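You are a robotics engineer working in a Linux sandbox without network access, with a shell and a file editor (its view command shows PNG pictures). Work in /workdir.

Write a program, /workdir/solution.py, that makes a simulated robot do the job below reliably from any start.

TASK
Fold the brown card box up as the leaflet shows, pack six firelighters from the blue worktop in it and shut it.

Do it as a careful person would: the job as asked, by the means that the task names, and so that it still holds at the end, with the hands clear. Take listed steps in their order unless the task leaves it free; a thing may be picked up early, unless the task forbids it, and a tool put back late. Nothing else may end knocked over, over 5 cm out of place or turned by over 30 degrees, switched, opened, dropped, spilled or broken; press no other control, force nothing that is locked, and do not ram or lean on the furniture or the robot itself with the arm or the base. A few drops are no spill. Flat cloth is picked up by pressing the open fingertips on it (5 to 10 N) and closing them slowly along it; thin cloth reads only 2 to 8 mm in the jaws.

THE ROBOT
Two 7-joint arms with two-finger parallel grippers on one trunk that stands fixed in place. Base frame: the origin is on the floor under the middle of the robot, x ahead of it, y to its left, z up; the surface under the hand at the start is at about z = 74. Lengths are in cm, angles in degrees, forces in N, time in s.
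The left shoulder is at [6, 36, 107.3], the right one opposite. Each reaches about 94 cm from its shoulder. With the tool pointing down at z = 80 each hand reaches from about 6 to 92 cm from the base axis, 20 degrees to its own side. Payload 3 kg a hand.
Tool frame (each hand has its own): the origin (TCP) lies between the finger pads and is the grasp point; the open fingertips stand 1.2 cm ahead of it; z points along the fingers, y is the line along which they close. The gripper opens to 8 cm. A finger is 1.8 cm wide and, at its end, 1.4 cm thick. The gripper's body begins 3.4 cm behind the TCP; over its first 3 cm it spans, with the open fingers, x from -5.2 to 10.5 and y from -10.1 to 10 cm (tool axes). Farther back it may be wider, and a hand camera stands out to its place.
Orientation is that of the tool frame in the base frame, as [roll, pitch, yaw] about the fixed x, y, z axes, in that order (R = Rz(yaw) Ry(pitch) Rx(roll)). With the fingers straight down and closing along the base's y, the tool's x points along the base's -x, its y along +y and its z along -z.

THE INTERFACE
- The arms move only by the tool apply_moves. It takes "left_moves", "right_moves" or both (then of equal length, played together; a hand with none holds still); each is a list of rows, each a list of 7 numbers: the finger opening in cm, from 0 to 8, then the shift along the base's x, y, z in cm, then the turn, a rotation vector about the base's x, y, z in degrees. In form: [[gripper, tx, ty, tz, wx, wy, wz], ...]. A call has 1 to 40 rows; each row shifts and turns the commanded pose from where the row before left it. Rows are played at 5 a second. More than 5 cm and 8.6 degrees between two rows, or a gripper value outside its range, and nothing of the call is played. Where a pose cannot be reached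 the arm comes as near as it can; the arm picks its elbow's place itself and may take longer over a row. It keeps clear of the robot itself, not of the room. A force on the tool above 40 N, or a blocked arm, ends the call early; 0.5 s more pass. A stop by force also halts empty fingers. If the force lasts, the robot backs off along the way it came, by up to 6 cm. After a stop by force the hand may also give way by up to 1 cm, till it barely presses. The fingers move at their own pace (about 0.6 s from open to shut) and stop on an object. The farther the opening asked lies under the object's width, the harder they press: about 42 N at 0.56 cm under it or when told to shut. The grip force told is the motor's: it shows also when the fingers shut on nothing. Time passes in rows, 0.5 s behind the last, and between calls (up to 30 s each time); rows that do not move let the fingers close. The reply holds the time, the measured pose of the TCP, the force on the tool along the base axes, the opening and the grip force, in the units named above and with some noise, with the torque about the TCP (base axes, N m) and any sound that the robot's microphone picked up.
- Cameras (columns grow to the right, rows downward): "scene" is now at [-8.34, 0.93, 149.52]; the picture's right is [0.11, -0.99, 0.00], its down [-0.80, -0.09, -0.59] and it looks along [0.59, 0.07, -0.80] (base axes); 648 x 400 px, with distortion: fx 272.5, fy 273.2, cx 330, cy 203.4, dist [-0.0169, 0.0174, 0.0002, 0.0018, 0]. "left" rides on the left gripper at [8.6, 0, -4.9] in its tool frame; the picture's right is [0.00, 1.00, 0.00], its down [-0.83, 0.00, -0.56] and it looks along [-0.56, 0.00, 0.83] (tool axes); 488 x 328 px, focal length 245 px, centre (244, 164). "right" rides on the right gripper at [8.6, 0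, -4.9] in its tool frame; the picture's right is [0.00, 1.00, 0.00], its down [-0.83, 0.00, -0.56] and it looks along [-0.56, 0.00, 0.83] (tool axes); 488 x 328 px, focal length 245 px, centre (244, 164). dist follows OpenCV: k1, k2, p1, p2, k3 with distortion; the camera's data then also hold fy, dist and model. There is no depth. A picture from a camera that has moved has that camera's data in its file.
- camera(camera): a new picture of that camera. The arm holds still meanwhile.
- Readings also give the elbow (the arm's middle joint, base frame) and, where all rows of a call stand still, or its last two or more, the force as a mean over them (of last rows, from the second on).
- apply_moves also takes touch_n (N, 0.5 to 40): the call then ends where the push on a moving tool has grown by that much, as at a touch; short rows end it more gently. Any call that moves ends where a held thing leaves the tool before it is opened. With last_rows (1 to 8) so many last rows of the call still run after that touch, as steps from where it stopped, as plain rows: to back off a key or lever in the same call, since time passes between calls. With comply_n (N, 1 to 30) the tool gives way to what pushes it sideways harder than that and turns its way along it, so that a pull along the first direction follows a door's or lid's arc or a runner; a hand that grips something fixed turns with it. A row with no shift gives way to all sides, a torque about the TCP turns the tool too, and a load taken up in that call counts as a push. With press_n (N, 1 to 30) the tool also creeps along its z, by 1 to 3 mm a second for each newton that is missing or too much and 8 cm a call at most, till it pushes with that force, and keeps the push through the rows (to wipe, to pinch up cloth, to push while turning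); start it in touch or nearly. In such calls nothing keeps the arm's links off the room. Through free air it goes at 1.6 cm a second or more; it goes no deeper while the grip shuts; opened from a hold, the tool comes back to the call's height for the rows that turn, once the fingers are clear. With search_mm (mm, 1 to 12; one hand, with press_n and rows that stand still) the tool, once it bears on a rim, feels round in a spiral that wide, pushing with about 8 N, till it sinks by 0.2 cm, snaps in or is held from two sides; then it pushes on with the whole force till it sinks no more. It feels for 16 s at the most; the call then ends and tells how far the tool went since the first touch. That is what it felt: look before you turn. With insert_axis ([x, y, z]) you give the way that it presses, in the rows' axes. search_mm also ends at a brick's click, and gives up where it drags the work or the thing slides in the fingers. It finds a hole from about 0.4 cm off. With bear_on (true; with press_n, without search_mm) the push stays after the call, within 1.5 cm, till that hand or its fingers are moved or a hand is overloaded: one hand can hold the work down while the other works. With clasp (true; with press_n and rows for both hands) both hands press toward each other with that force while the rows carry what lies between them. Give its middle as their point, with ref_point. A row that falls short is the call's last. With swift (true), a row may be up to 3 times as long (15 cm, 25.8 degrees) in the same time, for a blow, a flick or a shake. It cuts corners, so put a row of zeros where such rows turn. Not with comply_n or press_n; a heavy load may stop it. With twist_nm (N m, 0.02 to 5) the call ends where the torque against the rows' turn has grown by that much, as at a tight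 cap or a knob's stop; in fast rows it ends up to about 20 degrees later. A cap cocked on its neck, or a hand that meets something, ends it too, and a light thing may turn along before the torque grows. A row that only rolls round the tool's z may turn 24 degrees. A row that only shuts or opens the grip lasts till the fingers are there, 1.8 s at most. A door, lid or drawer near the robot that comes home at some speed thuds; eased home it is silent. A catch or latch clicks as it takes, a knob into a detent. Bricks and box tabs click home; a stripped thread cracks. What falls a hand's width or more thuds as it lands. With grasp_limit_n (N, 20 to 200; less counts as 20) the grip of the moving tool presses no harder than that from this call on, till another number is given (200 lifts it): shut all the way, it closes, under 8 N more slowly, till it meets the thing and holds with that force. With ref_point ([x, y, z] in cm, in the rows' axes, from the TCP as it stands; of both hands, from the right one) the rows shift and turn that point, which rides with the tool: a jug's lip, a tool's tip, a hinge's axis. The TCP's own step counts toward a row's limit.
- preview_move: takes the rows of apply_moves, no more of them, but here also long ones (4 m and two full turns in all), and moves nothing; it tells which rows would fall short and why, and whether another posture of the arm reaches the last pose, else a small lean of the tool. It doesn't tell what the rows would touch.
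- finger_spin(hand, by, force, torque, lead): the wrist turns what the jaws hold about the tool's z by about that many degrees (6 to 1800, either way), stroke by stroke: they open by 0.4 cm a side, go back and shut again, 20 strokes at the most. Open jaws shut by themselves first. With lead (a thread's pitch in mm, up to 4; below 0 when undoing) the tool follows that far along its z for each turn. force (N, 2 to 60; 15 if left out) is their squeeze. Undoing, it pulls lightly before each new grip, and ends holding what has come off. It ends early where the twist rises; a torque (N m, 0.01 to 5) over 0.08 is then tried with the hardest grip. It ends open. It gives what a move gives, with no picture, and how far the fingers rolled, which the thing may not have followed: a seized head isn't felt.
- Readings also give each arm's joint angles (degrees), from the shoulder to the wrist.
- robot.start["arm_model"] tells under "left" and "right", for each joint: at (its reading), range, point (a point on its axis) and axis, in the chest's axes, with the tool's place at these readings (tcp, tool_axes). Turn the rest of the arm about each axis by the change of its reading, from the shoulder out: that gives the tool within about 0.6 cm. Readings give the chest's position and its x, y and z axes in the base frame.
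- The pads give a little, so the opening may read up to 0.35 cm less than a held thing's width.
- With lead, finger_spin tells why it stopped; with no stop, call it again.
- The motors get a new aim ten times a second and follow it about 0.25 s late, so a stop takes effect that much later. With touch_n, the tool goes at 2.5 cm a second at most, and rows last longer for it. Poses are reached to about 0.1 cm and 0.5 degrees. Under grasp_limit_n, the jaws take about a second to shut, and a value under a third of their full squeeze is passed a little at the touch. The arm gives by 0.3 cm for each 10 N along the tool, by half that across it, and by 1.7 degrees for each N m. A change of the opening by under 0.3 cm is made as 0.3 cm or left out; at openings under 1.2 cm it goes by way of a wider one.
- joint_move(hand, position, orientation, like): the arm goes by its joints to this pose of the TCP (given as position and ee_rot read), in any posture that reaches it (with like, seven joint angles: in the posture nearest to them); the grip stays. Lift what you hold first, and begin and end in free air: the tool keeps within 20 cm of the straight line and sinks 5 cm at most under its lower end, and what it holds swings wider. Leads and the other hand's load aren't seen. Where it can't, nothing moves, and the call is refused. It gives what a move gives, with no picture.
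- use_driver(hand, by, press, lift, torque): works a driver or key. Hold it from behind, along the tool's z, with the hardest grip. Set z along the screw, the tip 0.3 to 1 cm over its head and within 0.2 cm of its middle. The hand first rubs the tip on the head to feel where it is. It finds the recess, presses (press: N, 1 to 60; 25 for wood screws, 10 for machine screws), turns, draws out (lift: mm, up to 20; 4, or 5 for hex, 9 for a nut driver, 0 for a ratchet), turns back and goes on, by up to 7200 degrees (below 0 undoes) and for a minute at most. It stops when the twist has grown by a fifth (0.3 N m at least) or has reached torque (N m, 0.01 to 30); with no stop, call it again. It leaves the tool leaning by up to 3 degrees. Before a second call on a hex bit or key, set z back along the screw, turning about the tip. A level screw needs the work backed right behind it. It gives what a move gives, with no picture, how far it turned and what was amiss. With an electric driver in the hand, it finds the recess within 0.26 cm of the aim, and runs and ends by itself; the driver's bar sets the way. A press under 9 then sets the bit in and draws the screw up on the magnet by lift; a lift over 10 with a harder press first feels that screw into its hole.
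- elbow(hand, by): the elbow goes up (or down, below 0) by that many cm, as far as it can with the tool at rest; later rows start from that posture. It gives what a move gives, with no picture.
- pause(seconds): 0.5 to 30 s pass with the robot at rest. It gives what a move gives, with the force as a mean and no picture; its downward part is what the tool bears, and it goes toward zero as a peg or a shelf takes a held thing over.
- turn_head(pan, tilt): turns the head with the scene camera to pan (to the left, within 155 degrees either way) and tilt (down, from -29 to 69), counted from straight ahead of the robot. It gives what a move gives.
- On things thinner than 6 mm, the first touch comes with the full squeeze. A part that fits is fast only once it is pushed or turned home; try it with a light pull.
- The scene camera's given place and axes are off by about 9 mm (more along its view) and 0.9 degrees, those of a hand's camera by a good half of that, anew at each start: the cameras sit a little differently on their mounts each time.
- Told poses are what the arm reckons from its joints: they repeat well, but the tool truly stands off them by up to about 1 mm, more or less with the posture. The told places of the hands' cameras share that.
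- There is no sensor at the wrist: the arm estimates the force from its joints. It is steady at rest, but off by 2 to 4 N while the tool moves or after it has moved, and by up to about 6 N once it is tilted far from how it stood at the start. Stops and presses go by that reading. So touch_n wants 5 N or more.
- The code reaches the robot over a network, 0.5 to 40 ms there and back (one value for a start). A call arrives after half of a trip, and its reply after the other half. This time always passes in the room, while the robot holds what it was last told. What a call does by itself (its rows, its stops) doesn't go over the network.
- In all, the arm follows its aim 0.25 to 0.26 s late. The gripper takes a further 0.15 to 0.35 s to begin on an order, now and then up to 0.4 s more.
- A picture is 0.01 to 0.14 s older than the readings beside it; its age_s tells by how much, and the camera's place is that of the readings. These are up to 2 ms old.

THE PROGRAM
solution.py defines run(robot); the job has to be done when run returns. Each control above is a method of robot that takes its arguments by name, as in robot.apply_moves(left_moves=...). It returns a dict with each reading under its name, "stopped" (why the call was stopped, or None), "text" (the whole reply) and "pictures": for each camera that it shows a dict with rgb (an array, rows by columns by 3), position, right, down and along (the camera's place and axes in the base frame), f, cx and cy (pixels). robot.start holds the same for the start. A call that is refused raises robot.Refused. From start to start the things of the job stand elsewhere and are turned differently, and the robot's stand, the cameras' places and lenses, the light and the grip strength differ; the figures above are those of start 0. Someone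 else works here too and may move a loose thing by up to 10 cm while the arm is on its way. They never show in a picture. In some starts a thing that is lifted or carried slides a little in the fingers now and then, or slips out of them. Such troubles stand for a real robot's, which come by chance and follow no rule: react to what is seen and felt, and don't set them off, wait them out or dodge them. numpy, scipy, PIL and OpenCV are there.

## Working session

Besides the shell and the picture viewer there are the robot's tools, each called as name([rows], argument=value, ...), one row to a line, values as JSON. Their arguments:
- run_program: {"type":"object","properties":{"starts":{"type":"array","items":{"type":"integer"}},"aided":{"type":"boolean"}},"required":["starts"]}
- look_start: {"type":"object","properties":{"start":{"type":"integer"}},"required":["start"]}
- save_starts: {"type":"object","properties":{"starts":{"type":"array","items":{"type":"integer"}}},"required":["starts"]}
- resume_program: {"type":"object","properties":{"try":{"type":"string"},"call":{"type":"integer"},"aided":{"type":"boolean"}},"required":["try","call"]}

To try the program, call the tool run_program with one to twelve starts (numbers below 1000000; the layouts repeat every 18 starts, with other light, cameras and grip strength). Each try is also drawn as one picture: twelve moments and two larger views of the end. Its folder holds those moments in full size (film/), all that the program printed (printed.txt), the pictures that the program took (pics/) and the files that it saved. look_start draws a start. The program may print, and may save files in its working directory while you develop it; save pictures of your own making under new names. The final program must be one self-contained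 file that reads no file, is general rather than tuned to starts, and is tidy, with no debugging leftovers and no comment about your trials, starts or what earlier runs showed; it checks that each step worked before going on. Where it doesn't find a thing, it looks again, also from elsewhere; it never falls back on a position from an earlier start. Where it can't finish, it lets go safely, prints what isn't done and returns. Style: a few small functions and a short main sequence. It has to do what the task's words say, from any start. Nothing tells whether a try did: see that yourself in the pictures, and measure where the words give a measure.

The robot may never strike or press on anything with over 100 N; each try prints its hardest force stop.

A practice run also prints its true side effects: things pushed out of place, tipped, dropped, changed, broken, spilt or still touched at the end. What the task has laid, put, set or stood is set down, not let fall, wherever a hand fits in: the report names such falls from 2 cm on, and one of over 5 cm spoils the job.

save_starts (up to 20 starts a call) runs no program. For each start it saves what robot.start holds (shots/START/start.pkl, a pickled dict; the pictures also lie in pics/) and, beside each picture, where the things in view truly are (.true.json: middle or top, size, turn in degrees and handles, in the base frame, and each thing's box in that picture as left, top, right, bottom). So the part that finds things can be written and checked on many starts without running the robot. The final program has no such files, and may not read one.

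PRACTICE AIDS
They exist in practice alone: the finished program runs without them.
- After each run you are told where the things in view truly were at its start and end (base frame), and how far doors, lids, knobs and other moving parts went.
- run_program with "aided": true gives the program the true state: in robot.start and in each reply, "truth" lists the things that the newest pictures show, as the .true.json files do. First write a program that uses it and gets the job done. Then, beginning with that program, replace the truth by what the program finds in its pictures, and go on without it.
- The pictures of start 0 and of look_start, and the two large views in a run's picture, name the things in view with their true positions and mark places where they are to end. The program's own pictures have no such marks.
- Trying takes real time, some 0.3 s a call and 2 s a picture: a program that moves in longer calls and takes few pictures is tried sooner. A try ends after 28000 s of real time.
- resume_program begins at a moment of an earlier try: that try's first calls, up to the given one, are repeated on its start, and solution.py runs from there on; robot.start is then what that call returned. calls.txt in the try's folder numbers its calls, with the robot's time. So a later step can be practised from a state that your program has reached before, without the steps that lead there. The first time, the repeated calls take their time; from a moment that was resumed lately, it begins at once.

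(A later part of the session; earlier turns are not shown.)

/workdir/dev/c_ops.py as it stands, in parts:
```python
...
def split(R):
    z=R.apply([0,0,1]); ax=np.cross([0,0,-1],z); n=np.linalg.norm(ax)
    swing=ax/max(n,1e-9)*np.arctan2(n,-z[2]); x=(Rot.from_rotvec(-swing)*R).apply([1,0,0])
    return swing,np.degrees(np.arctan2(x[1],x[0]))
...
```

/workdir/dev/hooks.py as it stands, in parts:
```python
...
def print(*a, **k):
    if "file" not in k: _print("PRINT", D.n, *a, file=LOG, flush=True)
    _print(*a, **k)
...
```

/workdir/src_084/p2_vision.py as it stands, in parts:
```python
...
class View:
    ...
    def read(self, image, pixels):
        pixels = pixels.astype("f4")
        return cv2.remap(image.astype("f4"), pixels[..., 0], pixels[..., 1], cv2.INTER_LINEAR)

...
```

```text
truly, at the end (base frame, cm): brown card box inside top [44.9, 6.3, 74.3], turned 180.0 degrees; brown card box wall top middle [44.9, 13.3, 78.1], turned to 86.2 degrees (shut 90.0, open 0.0); brown card box front wall middle [44.9, 13.6, 76.1], turned to 89.2 degrees (shut 90.0, open 0.0); brown card box inner wall middle [44.9, 12.9, 76.2], turned to 92.7 degrees (shut 90.0, open 0.0); brown card box lid flap middle [44.9, 12.5, 76.6], turned to 86.2 degrees (shut 90.0, open 0.0); brown card box lid middle [44.9, 5.7, 78.1], turned to 92.9 degrees (shut 90.0, open 0.0); brown card box left side middle [54.1, 6.4, 76.1], turned to 88.9 degrees (shut 90.0, open 0.0); brown card box right lid wing middle [36.2, 6.0, 76.6], turned to 92.2 degrees (shut 90.0, open 0.0); brown card box right side middle [35.7, 6.5, 76.1], turned to 88.9 degrees (shut 90.0, open 0.0)
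truly, parts that move: brown card box left side turns from 90 (shut) to 0 (open) degrees: 0 at the start, 0 to 152.3 on the way, 88.9 at the end; brown card box left back ear turns from 90 (shut) to 0 (open) degrees: 0 at the start, -43.6 to 138.9 on the way, 89.2 at the end; brown card box left front ear turns from 90 (shut) to 0 (open) degrees: 0 at the start, -43.1 to 141.4 on the way, 89.5 at the end; brown card box left lid wing turns from 90 (shut) to 0 (open) degrees: 0 at the start, 0 to 157.7 on the way, 90.1 at the end; brown card box back wall turns from 90 (shut) to 0 (open) degrees: -0 at the start, -0.9 to 90.6 on the way, 86.7 at the end; brown card box lid turns from 90 (shut) to 0 (open) degrees: 0 at the start, -0.7 to 92.9 on the way, 92.9 at the end; brown card box front wall turns from 90 (shut) to 0 (open) degrees: -0 at the start, -0.1 to 90.8 on the way, 89.2 at the end; brown card box wall top turns from 90 (shut) to 0 (open) degrees: -0 at the start, -0.1 to 97.4 on the way, 86.2 at the end
The box is folded, packed and shut.

start 136: the program ran to its end; ended at 1703 s after 871 calls; force stops 1, the hardest at 40 N; side effects: none; picture: runs/084_start136/film.png
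truly, at the start (base frame, cm): brown card box middle [51.5, 1.6, 74.1], turned -101.0 degrees; firelighter middle [66.8, 17.8, 75.3], turned 21.0 degrees; brown card box inside top [51.7, 1.6, 74.3], turned -101.0 degrees; firelighter middle [56.6, -24.5, 75.3], turned 129.0 degrees; firelighter middle [47.6, -28.9, 75.3], turned 96.0 degrees; firelighter middle [38.1, 23.3, 75.3], turned -6.0 degrees; firelighter middle [45.9, 21.9, 75.3], turned -106.0 degrees; firelighter middle [36.9, -24.3, 75.3], turned 97.0 degrees; brown card box right side middle [49.4, -9.3, 74.1], turned to 0.0 degrees (shut 90.0, open 0.0); brown card box left side middle [53.7, 12.5, 74.1], turned to 0.0 degrees (shut 90.0, open 0.0); brown card box left front ear middle [44.6, 14.3, 74.1], turned to 0.0 degrees (shut 90.0, open 0.0); brown card box right front ear middle [40.3, -7.5, 74.1], turned to 0.0 degrees (shut 90.0, open 0.0); brown card box right back ear middle [58.3, -11.0, 74.1], turned to 0.0 degrees (shut 90.0, open 0.0); brown card box left back ear middle [62.5, 10.8, 74.1], turned to 0.0 degrees (shut 90.0, open 0.0); brown card box right lid wing middle [67.2, -11.8, 74.1], turned to 0.0 degrees (shut 90.0, open 0.0); brown card box front wall middle [42.6, 3.4, 74.1], turned to -0.0 degrees (shut 90.0, open 0.0)
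truly, at the end (base frame, cm): brown card box inside top [44.9, 6.0, 74.3], turned -180.0 degrees; brown card box wall top middle [44.9, 13.0, 78.1], turned to 87.3 degrees (shut 90.0, open 0.0); brown card box front wall middle [44.9, 13.3, 76.1], turned to 89.2 degrees (shut 90.0, open 0.0); brown card box inner wall middle [44.9, 12.6, 76.2], turned to 91.7 degrees (shut 90.0, open 0.0); brown card box lid flap middle [44.9, 12.2, 76.6], turned to 87.8 degrees (shut 90.0, open 0.0); brown card box lid middle [44.9, 5.5, 78.1], turned to 91.7 degrees (shut 90.0, open 0.0); brown card box left side middle [54.1, 6.2, 76.1], turned to 89.5 degrees (shut 90.0, open 0.0); brown card box right lid wing middle [36.3, 5.7, 76.6], turned to 94.0 degrees (shut 90.0, open 0.0)
truly, parts that move: brown card box right side turns from 90 (shut) to 0 (open) degrees: 0 at the start, 0 to 150 on the way, 88.8 at the end; brown card box left side turns from 90 (shut) to 0 (open) degrees: 0 at the start, 0 to 149.5 on the way, 89.5 at the end; brown card box left front ear turns from 90 (shut) to 0 (open) degrees: 0 at the start, -32.5 to 140.9 on the way, 89.5 at the end; brown card box right front ear turns from 90 (shut) to 0 (open) degrees: 0 at the start, -35.1 to 140.5 on the way, 89.5 at the end; brown card box right back ear turns from 90 (shut) to 0 (open) degrees: 0 at the start, -35.8 to 138.2 on the way, 89.3 at the end; brown card box left back ear turns from 90 (shut) to 0 (open) degrees: 0 at the start, -33.2 to 139.3 on the way, 89.3 at the end; brown card box right lid wing turns from 90 (shut) to 0 (open) degrees: 0 at the start, 0 to 158.3 on the way, 94 at the end; brown card box front wall turns from 90 (shut) to 0 (open) degrees: -0 at the start, -0.8 to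 90.6 on the way, 89.2 at the end
raising the left side: stopped in row 1 (right hand): the force on the tool passed its limit at 40 N (the readings are from after the stop); the commanded pose is now the measured one
The box is folded, packed and shut.

start 137: the program ran to its end; ended at 1658 s after 842 calls; force stops 0; side effects: none; picture: runs/084_start137/film.png
truly, at the start (base frame, cm): brown card box middle [53.4, -3.1, 74.1], turned -94.0 degrees; firelighter middle [52.0, 16.4, 75.3], turned -101.0 degrees; brown card box inside top [53.5, -3.1, 74.3], turned -94.0 degrees; firelighter middle [56.8, -39.9, 75.3], turned 70.0 degrees; firelighter middle [57.3, 26.7, 75.3], turned -15.0 degrees; firelighter middle [53.0, -25.2, 75.3], turned 50.0 degrees; firelighter middle [59.1, 17.8, 75.3], turned 7.0 degrees; firelighter middle [66.7, -20.6, 75.3], turned 137.0 degrees; brown card box right back ear middle [61.6, -14.8, 74.1], turned to 0.0 degrees (shut 90.0, open 0.0); brown card box right side middle [52.5, -14.2, 74.1], turned to 0.0 degrees (shut 90.0, open 0.0); brown card box right lid wing middle [70.5, -14.6, 74.1], turned to 0.0 degrees (shut 90.0, open 0.0); brown card box left back ear middle [63.2, 7.3, 74.1], turned to 0.0 degrees (shut 90.0, open 0.0); brown card box right front ear middle [43.3, -13.5, 74.1], turned to 0.0 degrees (shut 90.0, open 0.0); brown card box left side middle [54.2, 8.0, 74.1], turned to 0.0 degrees (shut 90.0, open 0.0); brown card box left lid wing middle [72.0, 5.7, 74.1], turned to 0.0 degrees (shut 90.0, open 0.0); brown card box back wall middle [62.5, -3.8, 74.1], turned to -0.0 degrees (shut 90.0, open 0.0)
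truly, at the end (base frame, cm): brown card box inside top [49.1, 5.7, 74.3], turned -180.0 degrees; brown card box wall top middle [49.1, 12.7, 78.1], turned to 85.7 degrees (shut 90.0, open 0.0); brown card box front wall middle [49.1, 13.1, 76.1], turned to 89.2 degrees (shut 90.0, open 0.0); brown card box inner wall middle [49.1, 12.4, 76.2], turned to 93.2 degrees (shut 90.0, open 0.0); brown card box lid flap middle [49.1, 11.9, 76.6], turned to 86.2 degrees (shut 90.0, open 0.0); brown card box lid middle [49.1, 5.2, 78.1], turned to 93.0 degrees (shut 90.0, open 0.0); brown card box left side middle [58.3, 5.9, 76.1], turned to 89.5 degrees (shut 90.0, open 0.0); brown card box right lid wing middle [40.6, 5.4, 76.6], turned to 95.3 degrees (shut 90.0, open 0.0); brown card box right side middle [39.9, 5.8, 76.1], turned to 89.1 degrees (shut 90.0, open 0.0)
truly, parts that move: brown card box right back ear turns from 90 (shut) to 0 (open) degrees: 0 at the start, -32.5 to 140.4 on the way, 89.2 at the end; brown card box right side turns from 90 (shut) to 0 (open) degrees: 0 at the start, 0 to 149.3 on the way, 89.1 at the end; brown card box right lid wing turns from 90 (shut) to 0 (open) degrees: 0 at the start, 0 to 160.3 on the way, 95.3 at the end; brown card box left back ear turns from 90 (shut) to 0 (open) degrees: 0 at the start, -31.3 to 140.7 on the way, 89.2 at the end; brown card box right front ear turns from 90 (shut) to 0 (open) degrees: 0 at the start, -31.9 to 139.2 on the way, 89.5 at the end; brown card box left side turns from 90 (shut) to 0 (open) degrees: 0 at the start, 0 to 149 on the way, 89.5 at the end; brown card box left lid wing turns from 90 (shut) to 0 (open) degrees: 0 at the start, 0 to 157 on the way, 90.1 at the end;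 brown card box back wall turns from 90 (shut) to 0 (open) degrees: -0 at the start, -0.2 to 90.6 on the way, 86.7 at the end
The box is folded, packed and shut.

start 138: the program ran to its end; ended at 1674 s after 844 calls; force stops 0; side effects: none; picture: runs/084_start138/film.png
truly, at the start (base frame, cm): brown card box middle [56.1, 3.7, 74.1], turned -109.0 degrees; firelighter middle [76.4, 19.9, 75.3], turned -30.0 degrees; brown card box inside top [56.2, 3.6, 74.3], turned -109.0 degrees; firelighter middle [67.0, -23.7, 75.3], turned 161.0 degrees; firelighter middle [64.9, -34.0, 75.3], turned 84.0 degrees; firelighter middle [45.6, -17.1, 75.3], turned 83.0 degrees; firelighter middle [43.8, 26.2, 75.3], turned -71.0 degrees; firelighter middle [52.4, 36.0, 75.3], turned -20.0 degrees; brown card box left front ear middle [51.0, 17.2, 74.1], turned to 0.0 degrees (shut 90.0, open 0.0); brown card box right lid wing middle [69.7, -11.8, 74.1], turned to 0.0 degrees (shut 90.0, open 0.0); brown card box right back ear middle [61.0, -9.8, 74.1], turned to 0.0 degrees (shut 90.0, open 0.0); brown card box left side middle [59.7, 14.2, 74.1], turned to 0.0 degrees (shut 90.0, open 0.0); brown card box inner wall middle [43.2, 8.1, 74.1], turned to 0.0 degrees (shut 90.0, open 0.0); brown card box wall top middle [45.3, 7.4, 74.1], turned to -0.0 degrees (shut 90.0, open 0.0); brown card box front wall middle [47.5, 6.6, 74.1], turned to -0.0 degrees (shut 90.0, open 0.0); brown card box right side middle [52.4, -6.9, 74.1], turned to 0.0 degrees (shut 90.0, open 0.0)
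truly, at the end (base frame, cm): brown card box inside top [49.2, 5.8, 74.3], turned -179.0 degrees; brown card box wall top middle [49.1, 12.9, 78.1], turned to 87.6 degrees (shut 90.0, open 0.0); brown card box front wall middle [49.1, 13.2, 76.1], turned to 89.2 degrees (shut 90.0, open 0.0); brown card box inner wall middle [49.1, 12.5, 76.2], turned to 91.4 degrees (shut 90.0, open 0.0); brown card box lid flap middle [49.1, 12.1, 76.6], turned to 87.4 degrees (shut 90.0, open 0.0); brown card box lid middle [49.2, 5.3, 78.1], turned to 92.0 degrees (shut 90.0, open 0.0); brown card box left side middle [58.4, 6.2, 76.1], turned to 89.3 degrees (shut 90.0, open 0.0); brown card box right lid wing middle [40.7, 5.4, 76.6], turned to 95.3 degrees (shut 90.0, open 0.0); brown card box right side middle [40.0, 5.8, 76.1], turned to 88.8 degrees (shut 90.0, open 0.0)
truly, parts that move: brown card box left front ear turns from 90 (shut) to 0 (open) degrees: 0 at the start, -30 to 139.9 on the way, 89.5 at the end; brown card box right lid wing turns from 90 (shut) to 0 (open) degrees: 0 at the start, 0 to 160.3 on the way, 95.3 at the end; brown card box right back ear turns from 90 (shut) to 0 (open) degrees: 0 at the start, -30.9 to 138.8 on the way, 89.3 at the end; brown card box left side turns from 90 (shut) to 0 (open) degrees: 0 at the start, 0 to 148.8 on the way, 89.3 at the end; brown card box inner wall turns from 90 (shut) to 0 (open) degrees: 0 at the start, 0 to 108.2 on the way, 91.4 at the end; brown card box wall top turns from 90 (shut) to 0 (open) degrees: -0 at the start, -0.1 to 98 on the way, 87.6 at the end; brown card box front wall turns from 90 (shut) to 0 (open) degrees: -0 at the start, -0.1 to 90.7 on the way, 89.2 at the end; brown card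 box right side turns from 90 (shut) to 0 (open) degrees: 0 at the start, 0 to 148.8 on the way, 88.8 at the end
The box is folded, packed and shut.

start 139: the program ran to its end; ended at 1632 s after 842 calls; force stops 0; side effects: none; picture: runs/084_start139/film.png
truly, at the start (base frame, cm): brown card box middle [41.6, 8.1, 74.1], turned -96.0 degrees; firelighter middle [34.0, -10.1, 75.3], turned 65.0 degrees; brown card box inside top [41.8, 8.0, 74.3], turned -96.0 degrees; firelighter middle [61.6, 24.0, 75.3], turned -18.0 degrees; firelighter middle [35.3, 27.9, 75.3], turned -60.0 degrees; firelighter middle [37.1, -27.0, 75.3], turned 135.0 degrees; firelighter middle [46.3, 28.0, 75.3], turned -89.0 degrees; firelighter middle [51.1, -19.0, 75.3], turned -165.0 degrees; brown card box right lid wing middle [58.5, -3.9, 74.1], turned to 0.0 degrees (shut 90.0, open 0.0); brown card box right back ear middle [49.5, -3.9, 74.1], turned to 0.0 degrees (shut 90.0, open 0.0); brown card box left back ear middle [51.8, 18.2, 74.1], turned to 0.0 degrees (shut 90.0, open 0.0); brown card box left lid wing middle [60.5, 16.3, 74.1], turned to 0.0 degrees (shut 90.0, open 0.0); brown card box left side middle [42.8, 19.1, 74.1], turned to 0.0 degrees (shut 90.0, open 0.0); brown card box right side middle [40.5, -3.0, 74.1], turned to 0.0 degrees (shut 90.0, open 0.0); brown card box lid middle [59.3, 6.3, 74.1], turned to 0.0 degrees (shut 90.0, open 0.0); brown card box lid flap middle [67.4, 5.4, 74.1], turned to 0.0 degrees (shut 90.0, open 0.0)
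truly, at the end (base frame, cm): brown card box inside top [44.9, 6.0, 74.3], turned 180.0 degrees; brown card box wall top middle [44.9, 13.0, 78.1], turned to 86.0 degrees (shut 90.0, open 0.0); brown card box front wall middle [44.9, 13.3, 76.1], turned to 89.2 degrees (shut 90.0, open 0.0); brown card box inner wall middle [44.9, 12.6, 76.2], turned to 93.0 degrees (shut 90.0, open 0.0); brown card box lid flap middle [44.9, 12.2, 76.6], turned to 87.2 degrees (shut 90.0, open 0.0); brown card box lid middle [44.9, 5.5, 78.1], turned to 92.2 degrees (shut 90.0, open 0.0); brown card box left side middle [54.0, 6.1, 76.1], turned to 90.0 degrees (shut 90.0, open 0.0); brown card box right lid wing middle [36.3, 5.8, 76.6], turned to 93.1 degrees (shut 90.0, open 0.0)
truly, parts that move: brown card box right lid wing turns from 90 (shut) to 0 (open) degrees: 0 at the start, 0 to 156.7 on the way, 93.1 at the end; brown card box right back ear turns from 90 (shut) to 0 (open) degrees: 0 at the start, -27.6 to 139.9 on the way, 89.3 at the end; brown card box left back ear turns from 90 (shut) to 0 (open) degrees: 0 at the start, -40.1 to 139.4 on the way, 89.3 at the end; brown card box left lid wing turns from 90 (shut) to 0 (open) degrees: 0 at the start, 0 to 155.1 on the way, 90 at the end; brown card box left side turns from 90 (shut) to 0 (open) degrees: 0 at the start, 0 to 151.3 on the way, 90 at the end; brown card box right side turns from 90 (shut) to 0 (open) degrees: 0 at the start, 0 to 147.5 on the way, 88.9 at the end; brown card box lid turns from 90 (shut) to 0 (open) degrees: 0 at the start, -0.6 to 92.2 on the way, 92.2 at the end; brown card box lid flap turns from 90 (shut) to 0 (open) degrees: 0 at the start, 0 to 117.6 on the way, 87.2 at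 the end
The box is folded, packed and shut.

start 140: the program ran to its end; ended at 1631 s after 846 calls; force stops 0; side effects: none; picture: runs/084_start140/film.png
truly, at the start (base frame, cm): brown card box middle [52.7, -4.3, 74.1], turned -82.0 degrees; firelighter middle [61.5, 29.7, 75.3], turned -48.0 degrees; brown card box inside top [52.9, -4.3, 74.3], turned -82.0 degrees; firelighter middle [53.5, -41.0, 75.3], turned 82.0 degrees; firelighter middle [60.6, -32.3, 75.3], turned 154.0 degrees; firelighter middle [57.8, 20.1, 75.3], turned 5.0 degrees; firelighter middle [38.9, -23.1, 75.3], turned 90.0 degrees; firelighter middle [47.5, 17.2, 75.3], turned -123.0 degrees; brown card box right front ear middle [45.1, -16.6, 74.1], turned to 0.0 degrees (shut 90.0, open 0.0); brown card box right side middle [54.2, -15.3, 74.1], turned to 0.0 degrees (shut 90.0, open 0.0); brown card box front wall middle [43.7, -5.5, 74.1], turned to -0.0 degrees (shut 90.0, open 0.0); brown card box wall top middle [41.4, -5.9, 74.1], turned to -0.0 degrees (shut 90.0, open 0.0); brown card box inner wall middle [39.2, -6.2, 74.1], turned to 0.0 degrees (shut 90.0, open 0.0); brown card box right back ear middle [63.2, -14.0, 74.1], turned to 0.0 degrees (shut 90.0, open 0.0); brown card box left back ear middle [60.1, 7.9, 74.1], turned to 0.0 degrees (shut 90.0, open 0.0); brown card box left side middle [51.2, 6.7, 74.1], turned to 0.0 degrees (shut 90.0, open 0.0)
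truly, at the end (base frame, cm): brown card box inside top [44.8, 6.1, 74.3], turned 180.0 degrees; brown card box wall top middle [44.9, 13.2, 78.1], turned to 87.8 degrees (shut 90.0, open 0.0); brown card box front wall middle [44.9, 13.5, 76.1], turned to 89.2 degrees (shut 90.0, open 0.0); brown card box inner wall middle [44.9, 12.8, 76.2], turned to 91.1 degrees (shut 90.0, open 0.0); brown card box lid flap middle [44.9, 12.3, 76.5], turned to 86.3 degrees (shut 90.0, open 0.0); brown card box lid middle [44.8, 5.6, 78.0], turned to 93.0 degrees (shut 90.0, open 0.0); brown card box left side middle [54.0, 6.2, 76.1], turned to 89.5 degrees (shut 90.0, open 0.0); brown card box right lid wing middle [36.2, 5.9, 76.6], turned to 92.7 degrees (shut 90.0, open 0.0); brown card box right side middle [35.6, 6.4, 76.1], turned to 88.9 degrees (shut 90.0, open 0.0)
truly, parts that move: brown card box right front ear turns from 90 (shut) to 0 (open) degrees: 0 at the start, -29.4 to 140.7 on the way, 89.5 at the end; brown card box right side turns from 90 (shut) to 0 (open) degrees: 0 at the start, 0 to 148.6 on the way, 88.9 at the end; brown card box front wall turns from 90 (shut) to 0 (open) degrees: -0 at the start, -0.1 to 90.7 on the way, 89.2 at the end; brown card box wall top turns from 90 (shut) to 0 (open) degrees: -0 at the start, -0.1 to 97.5 on the way, 87.8 at the end; brown card box inner wall turns from 90 (shut) to 0 (open) degrees: 0 at the start, 0 to 108.9 on the way, 91.1 at the end; brown card box right back ear turns from 90 (shut) to 0 (open) degrees: 0 at the start, -30.1 to 138.9 on the way, 89.2 at the end; brown card box left back ear turns from 90 (shut) to 0 (open) degrees: 0 at the start, -29.5 to 139.6 on the way, 89.3 at the end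; brown card box left side turns from 90 (shut) to 0 (open) degrees: 0 at the start, 0 to 148.5 on the way, 89.5 at the end
The box is folded, packed and shut.

start 141: the program ran to its end; ended at 1641 s after 786 calls; force stops 1, the hardest at 40 N; side effects: none; picture: runs/084_start141/film.png
truly, at the start (base frame, cm): brown card box middle [44.9, -5.6, 74.1], turned -73.0 degrees; firelighter middle [32.9, -26.1, 75.3], turned 30.0 degrees; brown card box inside top [45.0, -5.5, 74.3], turned -73.0 degrees; firelighter middle [57.8, -32.8, 75.3], turned 117.0 degrees; firelighter middle [53.1, 25.8, 75.3], turned 41.0 degrees; firelighter middle [53.0, -22.6, 75.3], turned 174.0 degrees; firelighter middle [36.3, 34.7, 75.3], turned -46.0 degrees; firelighter middle [33.2, 26.2, 75.3], turned -52.0 degrees; brown card box right side middle [48.1, -16.2, 74.1], turned to 0.0 degrees (shut 90.0, open 0.0); brown card box right front ear middle [39.2, -18.8, 74.1], turned to 0.0 degrees (shut 90.0, open 0.0); brown card box left lid wing middle [59.2, 9.3, 74.1], turned to 0.0 degrees (shut 90.0, open 0.0); brown card box right back ear middle [56.7, -13.6, 74.1], turned to 0.0 degrees (shut 90.0, open 0.0); brown card box left back ear middle [50.4, 7.6, 74.1], turned to 0.0 degrees (shut 90.0, open 0.0); brown card box front wall middle [36.1, -8.2, 74.1], turned to -0.0 degrees (shut 90.0, open 0.0); brown card box wall top middle [33.9, -8.8, 74.1], turned to -0.0 degrees (shut 90.0, open 0.0); brown card box back wall middle [53.6, -3.0, 74.1], turned to -0.0 degrees (shut 90.0, open 0.0)
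truly, at the end (base frame, cm): brown card box middle [45.6, 5.2, 74.2], turned 178.0 degrees; firelighter middle [36.3, -43.9, 75.3], turned 175.0 degrees; brown card box inside top [45.6, 5.0, 74.3], turned 178.0 degrees; firelighter middle [36.4, 44.1, 75.3], turned 41.0 degrees; firelighter middle [44.2, -43.9, 75.3], turned 29.0 degrees; firelighter middle [44.3, 43.9, 75.3], turned -52.0 degrees; firelighter middle [52.2, -44.0, 75.3], turned 117.0 degrees; firelighter middle [52.5, 43.9, 75.3], turned -46.0 degrees; brown card box lid flap middle [45.0, -16.2, 83.5], turned to 68.5 degrees (shut 90.0, open 0.0); brown card box left lid wing middle [54.0, -10.8, 79.4], turned to 87.2 degrees (shut 90.0, open 0.0); brown card box wall top middle [45.8, 12.1, 78.1], turned to 85.4 degrees (shut 90.0, open 0.0); brown card box lid middle [45.2, -11.2, 78.1], turned to 36.2 degrees (shut 90.0, open 0.0); brown card box front wall middle [45.8, 12.4, 76.1], turned to 89.2 degrees (shut 90.0, open 0.0); brown card box inner wall middle [45.8, 11.7, 76.2], turned to 93.5 degrees (shut 90.0, open 0.0); brown card box right lid wing middle [36.6, -10.3, 79.4], turned to 93.4 degrees (shut 90.0, open 0.0); brown card box left side middle [54.8, 4.9, 76.1], turned to 88.6 degrees (shut 90.0, open 0.0)
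truly, parts that move: brown card box right side turns from 90 (shut) to 0 (open) degrees: 0 at the start, 0 to 147.1 on the way, 88.6 at the end; brown card box right front ear turns from 90 (shut) to 0 (open) degrees: 0 at the start, -25.9 to 141.9 on the way, 89.5 at the end; brown card box left lid wing turns from 90 (shut) to 0 (open) degrees: 0 at the start, 0 to 158.5 on the way, 87.2 at the end; brown card box right back ear turns from 90 (shut) to 0 (open) degrees: 0 at the start, -26.4 to 138.4 on the way, 80.8 at the end; brown card box left back ear turns from 90 (shut) to 0 (open) degrees: 0 at the start, -28.6 to 75.8 on the way, 36.4 at the end; brown card box front wall turns from 90 (shut) to 0 (open) degrees: -0 at the start, -6 to 90.7 on the way, 89.2 at the end; brown card box wall top turns from 90 (shut) to 0 (open) degrees: -0 at the start, -0.2 to 97.3 on the way, 85.4 at the end; brown card box back wall turns from 90 (shut) to 0 (open) degrees: -0 at the start, -0.3 to 4.3 on the way, -0 at the end
folding the left back ear: a hand could not get to its place
Stopped: raising the back wall did not succeed. Not done: raise the back wall; pack the firelighters; shut the lid

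start 142: the program ran to its end; ended at 1646 s after 847 calls; force stops 0; side effects: none; picture: runs/084_start142/film.png
truly, at the start (base frame, cm): brown card box middle [50.8, 9.3, 74.1], turned -122.0 degrees; firelighter middle [60.8, -20.7, 75.3], turned 133.0 degrees; brown card box inside top [51.0, 9.2, 74.3], turned -122.0 degrees; firelighter middle [58.8, 31.0, 75.3], turned 18.0 degrees; firelighter middle [36.7, 28.8, 75.3], turned -64.0 degrees; firelighter middle [47.6, -28.9, 75.3], turned 89.0 degrees; firelighter middle [50.1, -18.1, 75.3], turned 76.0 degrees; firelighter middle [40.3, 39.1, 75.3], turned -23.0 degrees; brown card box right lid wing middle [60.8, -8.8, 74.1], turned to 0.0 degrees (shut 90.0, open 0.0); brown card box lid flap middle [72.8, -4.4, 74.1], turned to 0.0 degrees (shut 90.0, open 0.0); brown card box lid middle [65.9, -0.1, 74.1], turned to 0.0 degrees (shut 90.0, open 0.0); brown card box left front ear middle [48.8, 23.6, 74.1], turned to 0.0 degrees (shut 90.0, open 0.0); brown card box right back ear middle [52.7, -4.9, 74.1], turned to 0.0 degrees (shut 90.0, open 0.0); brown card box left side middle [56.7, 18.7, 74.1], turned to 0.0 degrees (shut 90.0, open 0.0); brown card box back wall middle [58.6, 4.5, 74.1], turned to -0.0 degrees (shut 90.0, open 0.0); brown card box left lid wing middle [71.5, 8.4, 74.1], turned to 0.0 degrees (shut 90.0, open 0.0)
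truly, at the end (base frame, cm): brown card box inside top [44.9, 6.1, 74.3], turned -180.0 degrees; brown card box wall top middle [44.9, 13.1, 78.1], turned to 86.4 degrees (shut 90.0, open 0.0); brown card box front wall middle [44.9, 13.5, 76.1], turned to 89.2 degrees (shut 90.0, open 0.0); brown card box inner wall middle [44.9, 12.7, 76.2], turned to 92.5 degrees (shut 90.0, open 0.0); brown card box lid flap middle [44.9, 12.3, 76.5], turned to 87.0 degrees (shut 90.0, open 0.0); brown card box left side middle [54.1, 6.3, 76.1], turned to 89.6 degrees (shut 90.0, open 0.0); brown card box lid middle [44.9, 5.6, 78.0], turned to 92.5 degrees (shut 90.0, open 0.0); brown card box right lid wing middle [36.3, 5.8, 76.6], turned to 93.5 degrees (shut 90.0, open 0.0)
truly, parts that move: brown card box right lid wing turns from 90 (shut) to 0 (open) degrees: 0 at the start, 0 to 157.3 on the way, 93.5 at the end; brown card box lid flap turns from 90 (shut) to 0 (open) degrees: 0 at the start, 0 to 117.4 on the way, 87 at the end; brown card box lid turns from 90 (shut) to 0 (open) degrees: 0 at the start, -0.7 to 92.5 on the way, 92.5 at the end; brown card box left front ear turns from 90 (shut) to 0 (open) degrees: 0 at the start, -45.8 to 141 on the way, 89.5 at the end; brown card box right back ear turns from 90 (shut) to 0 (open) degrees: 0 at the start, -27.1 to 137.6 on the way, 89.3 at the end; brown card box left side turns from 90 (shut) to 0 (open) degrees: 0 at the start, 0 to 153.1 on the way, 89.6 at the end; brown card box back wall turns from 90 (shut) to 0 (open) degrees: -0 at the start, -0.6 to 90.6 on the way, 87.6 at the end; brown card box left lid wing turns from 90 (shut) to 0 (open) degrees: 0 at the start, 0 to 160.1 on the way, 90.2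 at the end
The box is folded, packed and shut.

start 143: the program ran to its end; ended at 1629 s after 846 calls; force stops 0; side effects: none; picture: runs/084_start143/film.png
truly, at the start (base frame, cm): brown card box middle [46.2, 6.2, 74.1], turned -104.0 degrees; firelighter middle [37.4, 27.7, 75.3], turned -97.0 degrees; brown card box inside top [46.3, 6.2, 74.3], turned -104.0 degrees; firelighter middle [50.7, -22.7, 75.3], turned 128.0 degrees; firelighter middle [38.9, -16.8, 75.3], turned 94.0 degrees; firelighter middle [56.4, 35.4, 75.3], turned -80.0 degrees; firelighter middle [67.4, 26.8, 75.3], turned 28.0 degrees; firelighter middle [40.9, -26.2, 75.3], turned 118.0 degrees; brown card box right back ear middle [52.4, -6.7, 74.1], turned to 0.0 degrees (shut 90.0, open 0.0); brown card box right side middle [43.5, -4.6, 74.1], turned to 0.0 degrees (shut 90.0, open 0.0); brown card box right lid wing middle [61.2, -7.9, 74.1], turned to 0.0 degrees (shut 90.0, open 0.0); brown card box left side middle [48.8, 17.0, 74.1], turned to 0.0 degrees (shut 90.0, open 0.0); brown card box left front ear middle [39.8, 19.2, 74.1], turned to 0.0 degrees (shut 90.0, open 0.0); brown card box left back ear middle [57.6, 14.9, 74.1], turned to 0.0 degrees (shut 90.0, open 0.0); brown card box right front ear middle [34.6, -2.4, 74.1], turned to 0.0 degrees (shut 90.0, open 0.0); brown card box back wall middle [55.0, 4.1, 74.1], turned to -0.0 degrees (shut 90.0, open 0.0)
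truly, at the end (base frame, cm): brown card box inside top [44.8, 6.2, 74.3], turned 180.0 degrees; brown card box wall top middle [44.9, 13.2, 78.1], turned to 85.9 degrees (shut 90.0, open 0.0); brown card box front wall middle [44.9, 13.5, 76.1], turned to 89.2 degrees (shut 90.0, open 0.0); brown card box inner wall middle [44.9, 12.8, 76.2], turned to 93.0 degrees (shut 90.0, open 0.0); brown card box lid flap middle [44.9, 12.4, 76.6], turned to 86.3 degrees (shut 90.0, open 0.0); brown card box left side middle [54.0, 6.3, 76.1], turned to 89.4 degrees (shut 90.0, open 0.0); brown card box lid middle [44.8, 5.6, 78.1], turned to 92.8 degrees (shut 90.0, open 0.0); brown card box right lid wing middle [36.2, 5.9, 76.7], turned to 93.4 degrees (shut 90.0, open 0.0); brown card box right side middle [35.7, 6.4, 76.1], turned to 89.0 degrees (shut 90.0, open 0.0)
truly, parts that move: brown card box right back ear turns from 90 (shut) to 0 (open) degrees: 0 at the start, -29.9 to 139.5 on the way, 89.2 at the end; brown card box right side turns from 90 (shut) to 0 (open) degrees: 0 at the start, 0 to 148.6 on the way, 89 at the end; brown card box right lid wing turns from 90 (shut) to 0 (open) degrees: 0 at the start, 0 to 157.7 on the way, 93.4 at the end; brown card box left side turns from 90 (shut) to 0 (open) degrees: 0 at the start, 0 to 149.2 on the way, 89.4 at the end; brown card box left front ear turns from 90 (shut) to 0 (open) degrees: 0 at the start, -31.4 to 140.2 on the way, 89.5 at the end; brown card box left back ear turns from 90 (shut) to 0 (open) degrees: 0 at the start, -32.1 to 139.8 on the way, 89.2 at the end; brown card box right front ear turns from 90 (shut) to 0 (open) degrees: 0 at the start, -29.2 to 139.1 on the way, 89.5 at the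 end; brown card box back wall turns from 90 (shut) to 0 (open) degrees: -0 at the start, -0.3 to 90.6 on the way, 86.7 at the end
The box is folded, packed and shut.
```

View /workdir/runs/084_start141/film.png

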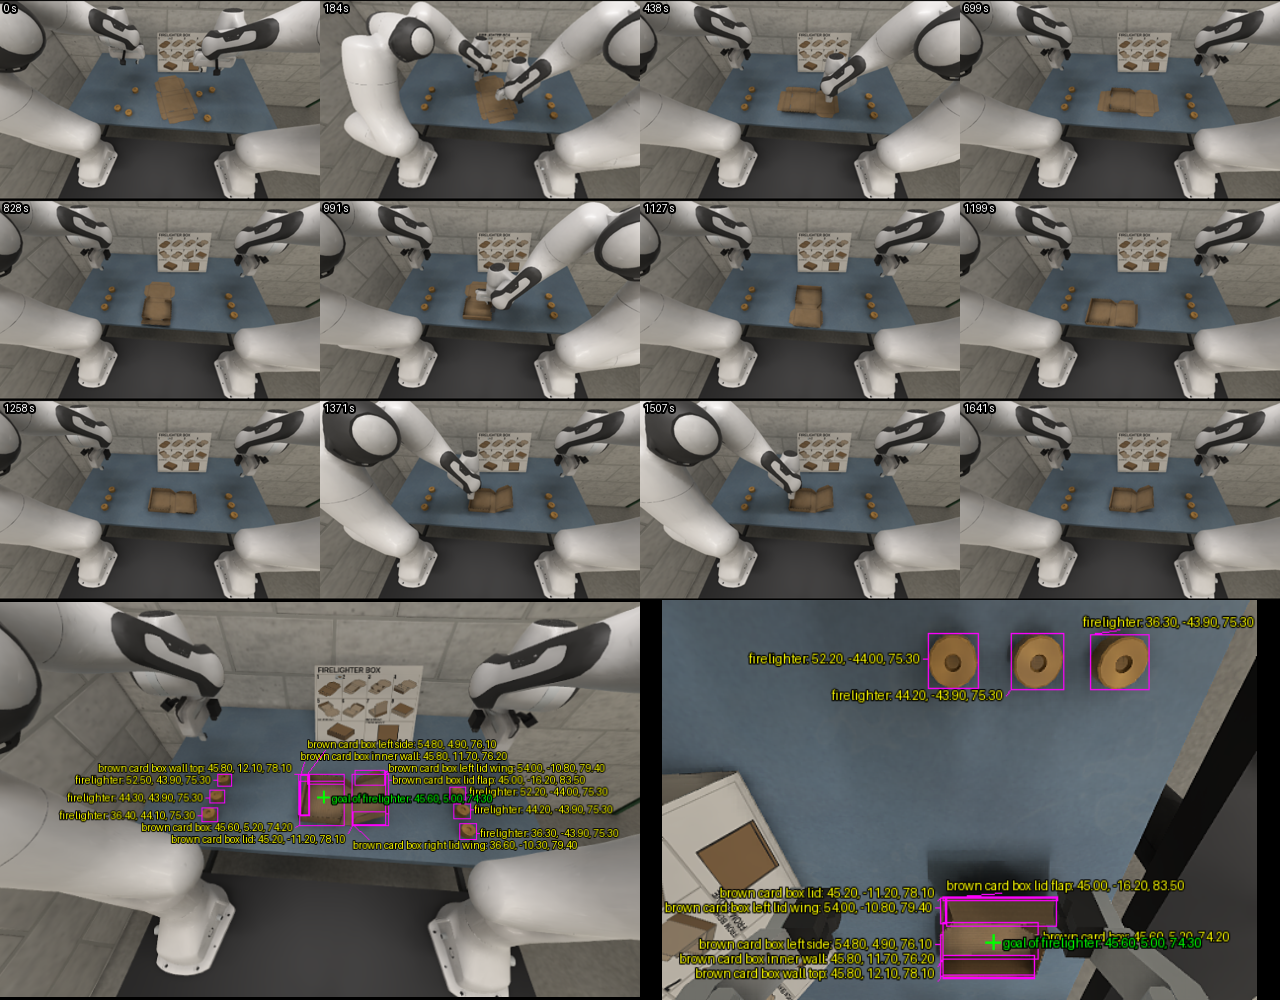

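```bash
cd /workdir; awk '$2>540 && $2<760' runs/084_start141/calls.txt | awk '{printf "%s:%s:%s ", $1,$2,substr($4,1,5)}'; echo; ls runs/084_start141/pics | grep png | tr '\n' ' '
```

```text
278:546.2:pause 279:548.9:apply 280:550.9:apply 281:551.8:apply 282:555.6:apply 283:556.3:apply 284:558.1:joint 285:558.1:camer 286:560.2:apply 287:560.2:camer 288:560.2:camer 289:562.9:apply 290:565.7:apply 291:565.7:camer 292:567.1:apply 293:568.8:apply 294:571.0:apply 295:573.7:apply 296:575.0:apply 297:578.3:apply 298:585.6:apply 299:592.1:pause 300:594.9:apply 301:596.2:apply 302:597.1:apply 303:600.7:apply 304:601.4:apply 305:603.5:joint 306:603.5:camer 307:605.7:apply 308:605.7:camer 309:605.7:camer 310:608.2:apply 311:611.0:apply 312:611.0:camer 313:612.5:apply 314:614.2:apply 315:616.3:apply 316:619.4:apply 317:620.8:apply 318:622.8:apply 319:630.1:apply 320:636.6:pause 321:639.3:apply 322:640.7:apply 323:641.6:apply 324:645.3:apply 325:646.7:joint 326:646.7:camer 327:649.4:apply 328:649.4:camer 329:649.4:camer 330:652.5:apply 331:655.9:apply 332:655.9:camer 333:657.0:apply 334:659.4:apply 335:664.9:apply 336:666.2:apply 337:667.2:apply 338:671.5:apply 339:672.6:joint 340:672.6:camer 341:674.7:apply 342:674.7:camer 343:674.8:camer 344:677.2:apply 345:679.9:apply 346:679.9:camer 347:681.2:apply 348:683.0:apply 349:685.1:apply 350:689.0:apply 351:690.3:apply 352:691.0:apply 353:695.1:apply 354:699.0:apply 355:699.0:camer 356:701.1:apply 357:701.2:camer 358:701.2:camer 359:703.8:apply 360:706.4:apply 361:706.5:camer 362:707.6:apply 363:709.4:apply 364:711.5:apply 365:714.8:apply 366:716.1:apply 367:719.1:apply 368:726.5:apply 369:733.0:pause 370:735.7:apply 371:737.0:apply 372:738.0:apply 373:741.5:apply 374:742.2:apply 375:744.2:joint 376:744.3:camer 377:746.4:apply 378:746.4:camer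 379:746.5:camer 380:748.9:apply 381:752.2:apply 382:752.3:camer 383:753.4:apply 384:756.0:apply 
000_left.png 000_right.png 000_scene.png 003_scene.png 005_left.png 006_right.png 010_left.png 012_left.png 015_left.png 017_left.png 022_right.png 025_right.png 027_right.png 030_right.png 033_scene.png 034_scene.png 036_right.png 048_scene.png 050_left.png 062_scene.png 064_right.png 077_scene.png 079_left.png 092_scene.png 094_right.png 105_scene.png 107_left.png 119_scene.png 120_scene.png 122_left.png 123_right.png 127_scene.png 139_scene.png 141_left.png 142_right.png 145_scene.png 154_scene.png 156_left.png 157_right.png 160_scene.png 167_scene.png 169_left.png 170_right.png 173_scene.png 188_scene.png 190_left.png 191_right.png 194_scene.png 203_scene.png 205_left.png 206_right.png 209_scene.png 216_scene.png 218_left.png 219_right.png 222_scene.png 236_scene.png 238_left.png 239_right.png 242_scene.png 249_scene.png 251_left.png 252_right.png 255_scene.png 273_scene.png 275_left.png 276_right.png 279_scene.png 295_scene.png 297_left.png 298_right.png 301_scene.png 317_scene.png 319_left.png 320_right.png 323_scene.png 339_scene.png 341_left.png 342_right.png 345_scene.png 360_scene.png 362_left.png 363_right.png 366_scene.png 374_scene.png 376_left.png 377_right.png 380_scene.png 389_scene.png 391_left.png 392_right.png 395_scene.png 411_scene.png 413_left.png 414_right.png 417_scene.png 425_scene.png 427_left.png 428_right.png 431_scene.png 451_scene.png 453_left.png 454_right.png 457_scene.png 468_scene.png 470_left.png 471_right.png 474_scene.png 486_scene.png 488_left.png 489_right.png 492_scene.png 501_right.png 527_scene.png 529_left.png 530_right.png 533_scene.png 541_scene.png 543_left.png 544_right.png 547_scene.png 560_scene.png 562_left.png 563_right.png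 566_scene.png 574_scene.png 576_left.png 577_right.png 580_scene.png 593_scene.png 595_left.png 596_right.png 599_scene.png 607_scene.png 609_left.png 610_right.png 613_scene.png 626_scene.png 628_left.png 629_right.png 632_scene.png 639_scene.png 641_left.png 642_right.png 645_scene.png 662_scene.png 664_left.png 665_right.png 668_scene.png 685_scene.png 687_left.png 688_right.png 691_scene.png 710_scene.png 712_left.png 713_right.png 717_scene.png 738_scene.png 740_left.png 741_right.png 744_scene.png 764_scene.png 766_left.png 767_right.png 770_scene.png 791_scene.png 793_left.png 794_right.png 797_scene.png 817_scene.png 819_left.png 820_right.png 
```

```bash
cd /workdir && python3 - <<'E'
from PIL import Image, ImageDraw
import json
d='runs/084_start141/pics/'
sets=[(317,319,320),(339,341,342),(360,362,363),(374,376,377),(389,391,392),(411,413,414)]
W=Image.new('RGB',(3*488,6*230),'white')
for i,(s,l,r) in enumerate(sets):
    a=Image.open(d+f'{s}_scene.png').convert('RGB').crop((220,130,464,245)).resize((488,230),Image.LANCZOS)
    ims=[a,Image.open(d+f'{l}_left.png').convert('RGB').crop((0,0,488,230)),Image.open(d+f'{r}_right.png').convert('RGB').crop((0,0,488,230))]
    for j,im in enumerate(ims):
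        ImageDraw.Draw(im).text((3,3),str((s,l,r)[j]),fill='yellow'); W.paste(im,(j*488,i*230))
W.save('dev/ear141.png')
print(open(d+'374_scene.json').read()[:600])
E
```

```text
{"position": [-8.51, 0.54, 149.27], "right": [0.0677, -0.9977, 0.0001], "down": [-0.8201, -0.0557, -0.5696], "along": [0.5683, 0.0385, -0.8219], "f": 256.2, "cx": 330.0, "cy": 203.4, "fy": 256.9, "dist": [-0.0169, 0.0174, 0.0002, 0.0018, 0], "model": "radial", "age_s": 0.024}
```

View /workdir/dev/ear141.png

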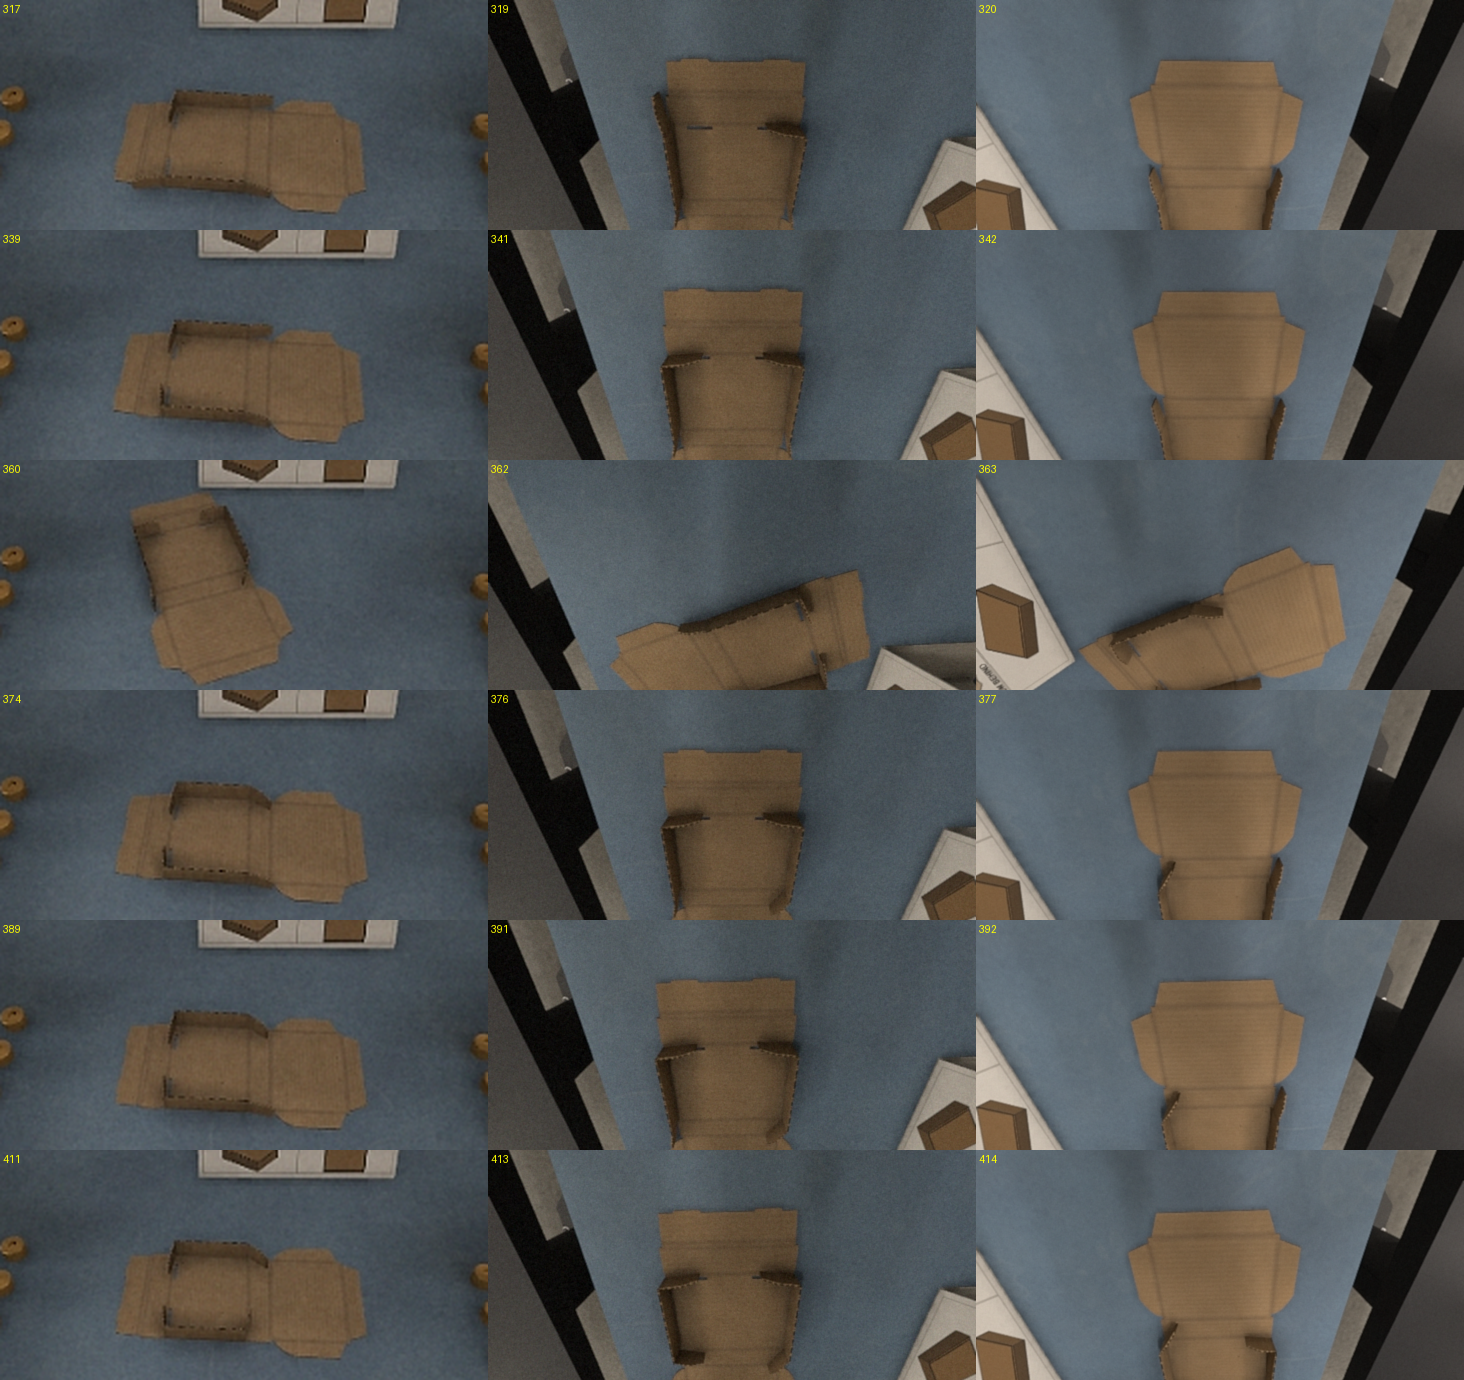

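```bash
cd /workdir && python3 - <<'E'
import os
d='runs/084_start141/'
calls=[l.split() for l in open(d+'calls.txt')]
pics=sorted([p for p in os.listdir(d+'pics') if p.endswith('png') and not p.startswith('000')],key=lambda p:int(p.split('_')[0]))
cams=[c for c in calls if c[-1]=='camera']
print(len(pics),len(cams))
m={c[0]:p for c,p in zip(cams,pics)}
last=0
for c in calls:
    t=float(c[1])
    if 268<=int(c[0])<=372: print(c[0],'%.1f'%(t-last),m.get(c[0],c[-1][:5]),end=' | ')
    last=t
E
head -5 runs/084_start141/calls.txt; cat runs/084_start132/printed.txt
```

```text
169 169
268 3.3 apply | 269 2.9 apply | 270 0.0 301_scene.png | 271 1.4 apply | 272 1.7 apply | 273 2.1 apply | 274 3.3 apply | 275 1.3 apply | 276 3.1 apply | 277 7.3 apply | 278 6.5 pause | 279 2.7 apply | 280 2.0 apply | 281 0.9 apply | 282 3.8 apply | 283 0.7 apply | 284 1.8 joint | 285 0.0 317_scene.png | 286 2.1 apply | 287 0.0 319_left.png | 288 0.0 320_right.png | 289 2.7 apply | 290 2.8 apply | 291 0.0 323_scene.png | 292 1.4 apply | 293 1.7 apply | 294 2.2 apply | 295 2.7 apply | 296 1.3 apply | 297 3.3 apply | 298 7.3 apply | 299 6.5 pause | 300 2.8 apply | 301 1.3 apply | 302 0.9 apply | 303 3.6 apply | 304 0.7 apply | 305 2.1 joint | 306 0.0 339_scene.png | 307 2.2 apply | 308 0.0 341_left.png | 309 0.0 342_right.png | 310 2.5 apply | 311 2.8 apply | 312 0.0 345_scene.png | 313 1.5 apply | 314 1.7 apply | 315 2.1 apply | 316 3.1 apply | 317 1.4 apply | 318 2.0 apply | 319 7.3 apply | 320 6.5 pause | 321 2.7 apply | 322 1.4 apply | 323 0.9 apply | 324 3.7 apply | 325 1.4 joint | 326 0.0 360_scene.png | 327 2.7 apply | 328 0.0 362_left.png | 329 0.0 363_right.png | 330 3.1 apply | 331 3.4 apply | 332 0.0 366_scene.png | 333 1.1 apply | 334 2.4 apply | 335 5.5 apply | 336 1.3 apply | 337 1.0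 apply | 338 4.3 apply | 339 1.1 joint | 340 0.0 374_scene.png | 341 2.1 apply | 342 0.0 376_left.png | 343 0.1 377_right.png | 344 2.4 apply | 345 2.7 apply | 346 0.0 380_scene.png | 347 1.3 apply | 348 1.8 apply | 349 2.1 apply | 350 3.9 apply | 351 1.3 apply | 352 0.7 apply | 353 4.1 apply | 354 3.9 apply | 355 0.0 389_scene.png | 356 2.1 apply | 357 0.1 391_left.png | 358 0.0 392_right.png | 359 2.6 apply | 360 2.6 apply | 361 0.1 395_scene.png | 362 1.1 apply | 363 1.8 apply | 364 2.1 apply | 365 3.3 apply | 366 1.3 apply | 367 3.0 apply | 368 7.4 apply | 369 6.5 pause | 370 2.7 apply | 371 1.3 apply | 372 1.0 apply | 1 3.4 s apply_moves
2 4.4 s joint_move
3 4.5 s camera
4 7.5 s apply_moves
5 7.5 s camera
moving the box: the box has been moved
moving the box: the box has been moved
raising the right side: the box has been moved
raising the right side: the box has been moved
raising the left wing: the box has been moved
raising the left wing: the box has been moved
raising the left wing: the box has been moved
The box is folded, packed and shut.
```

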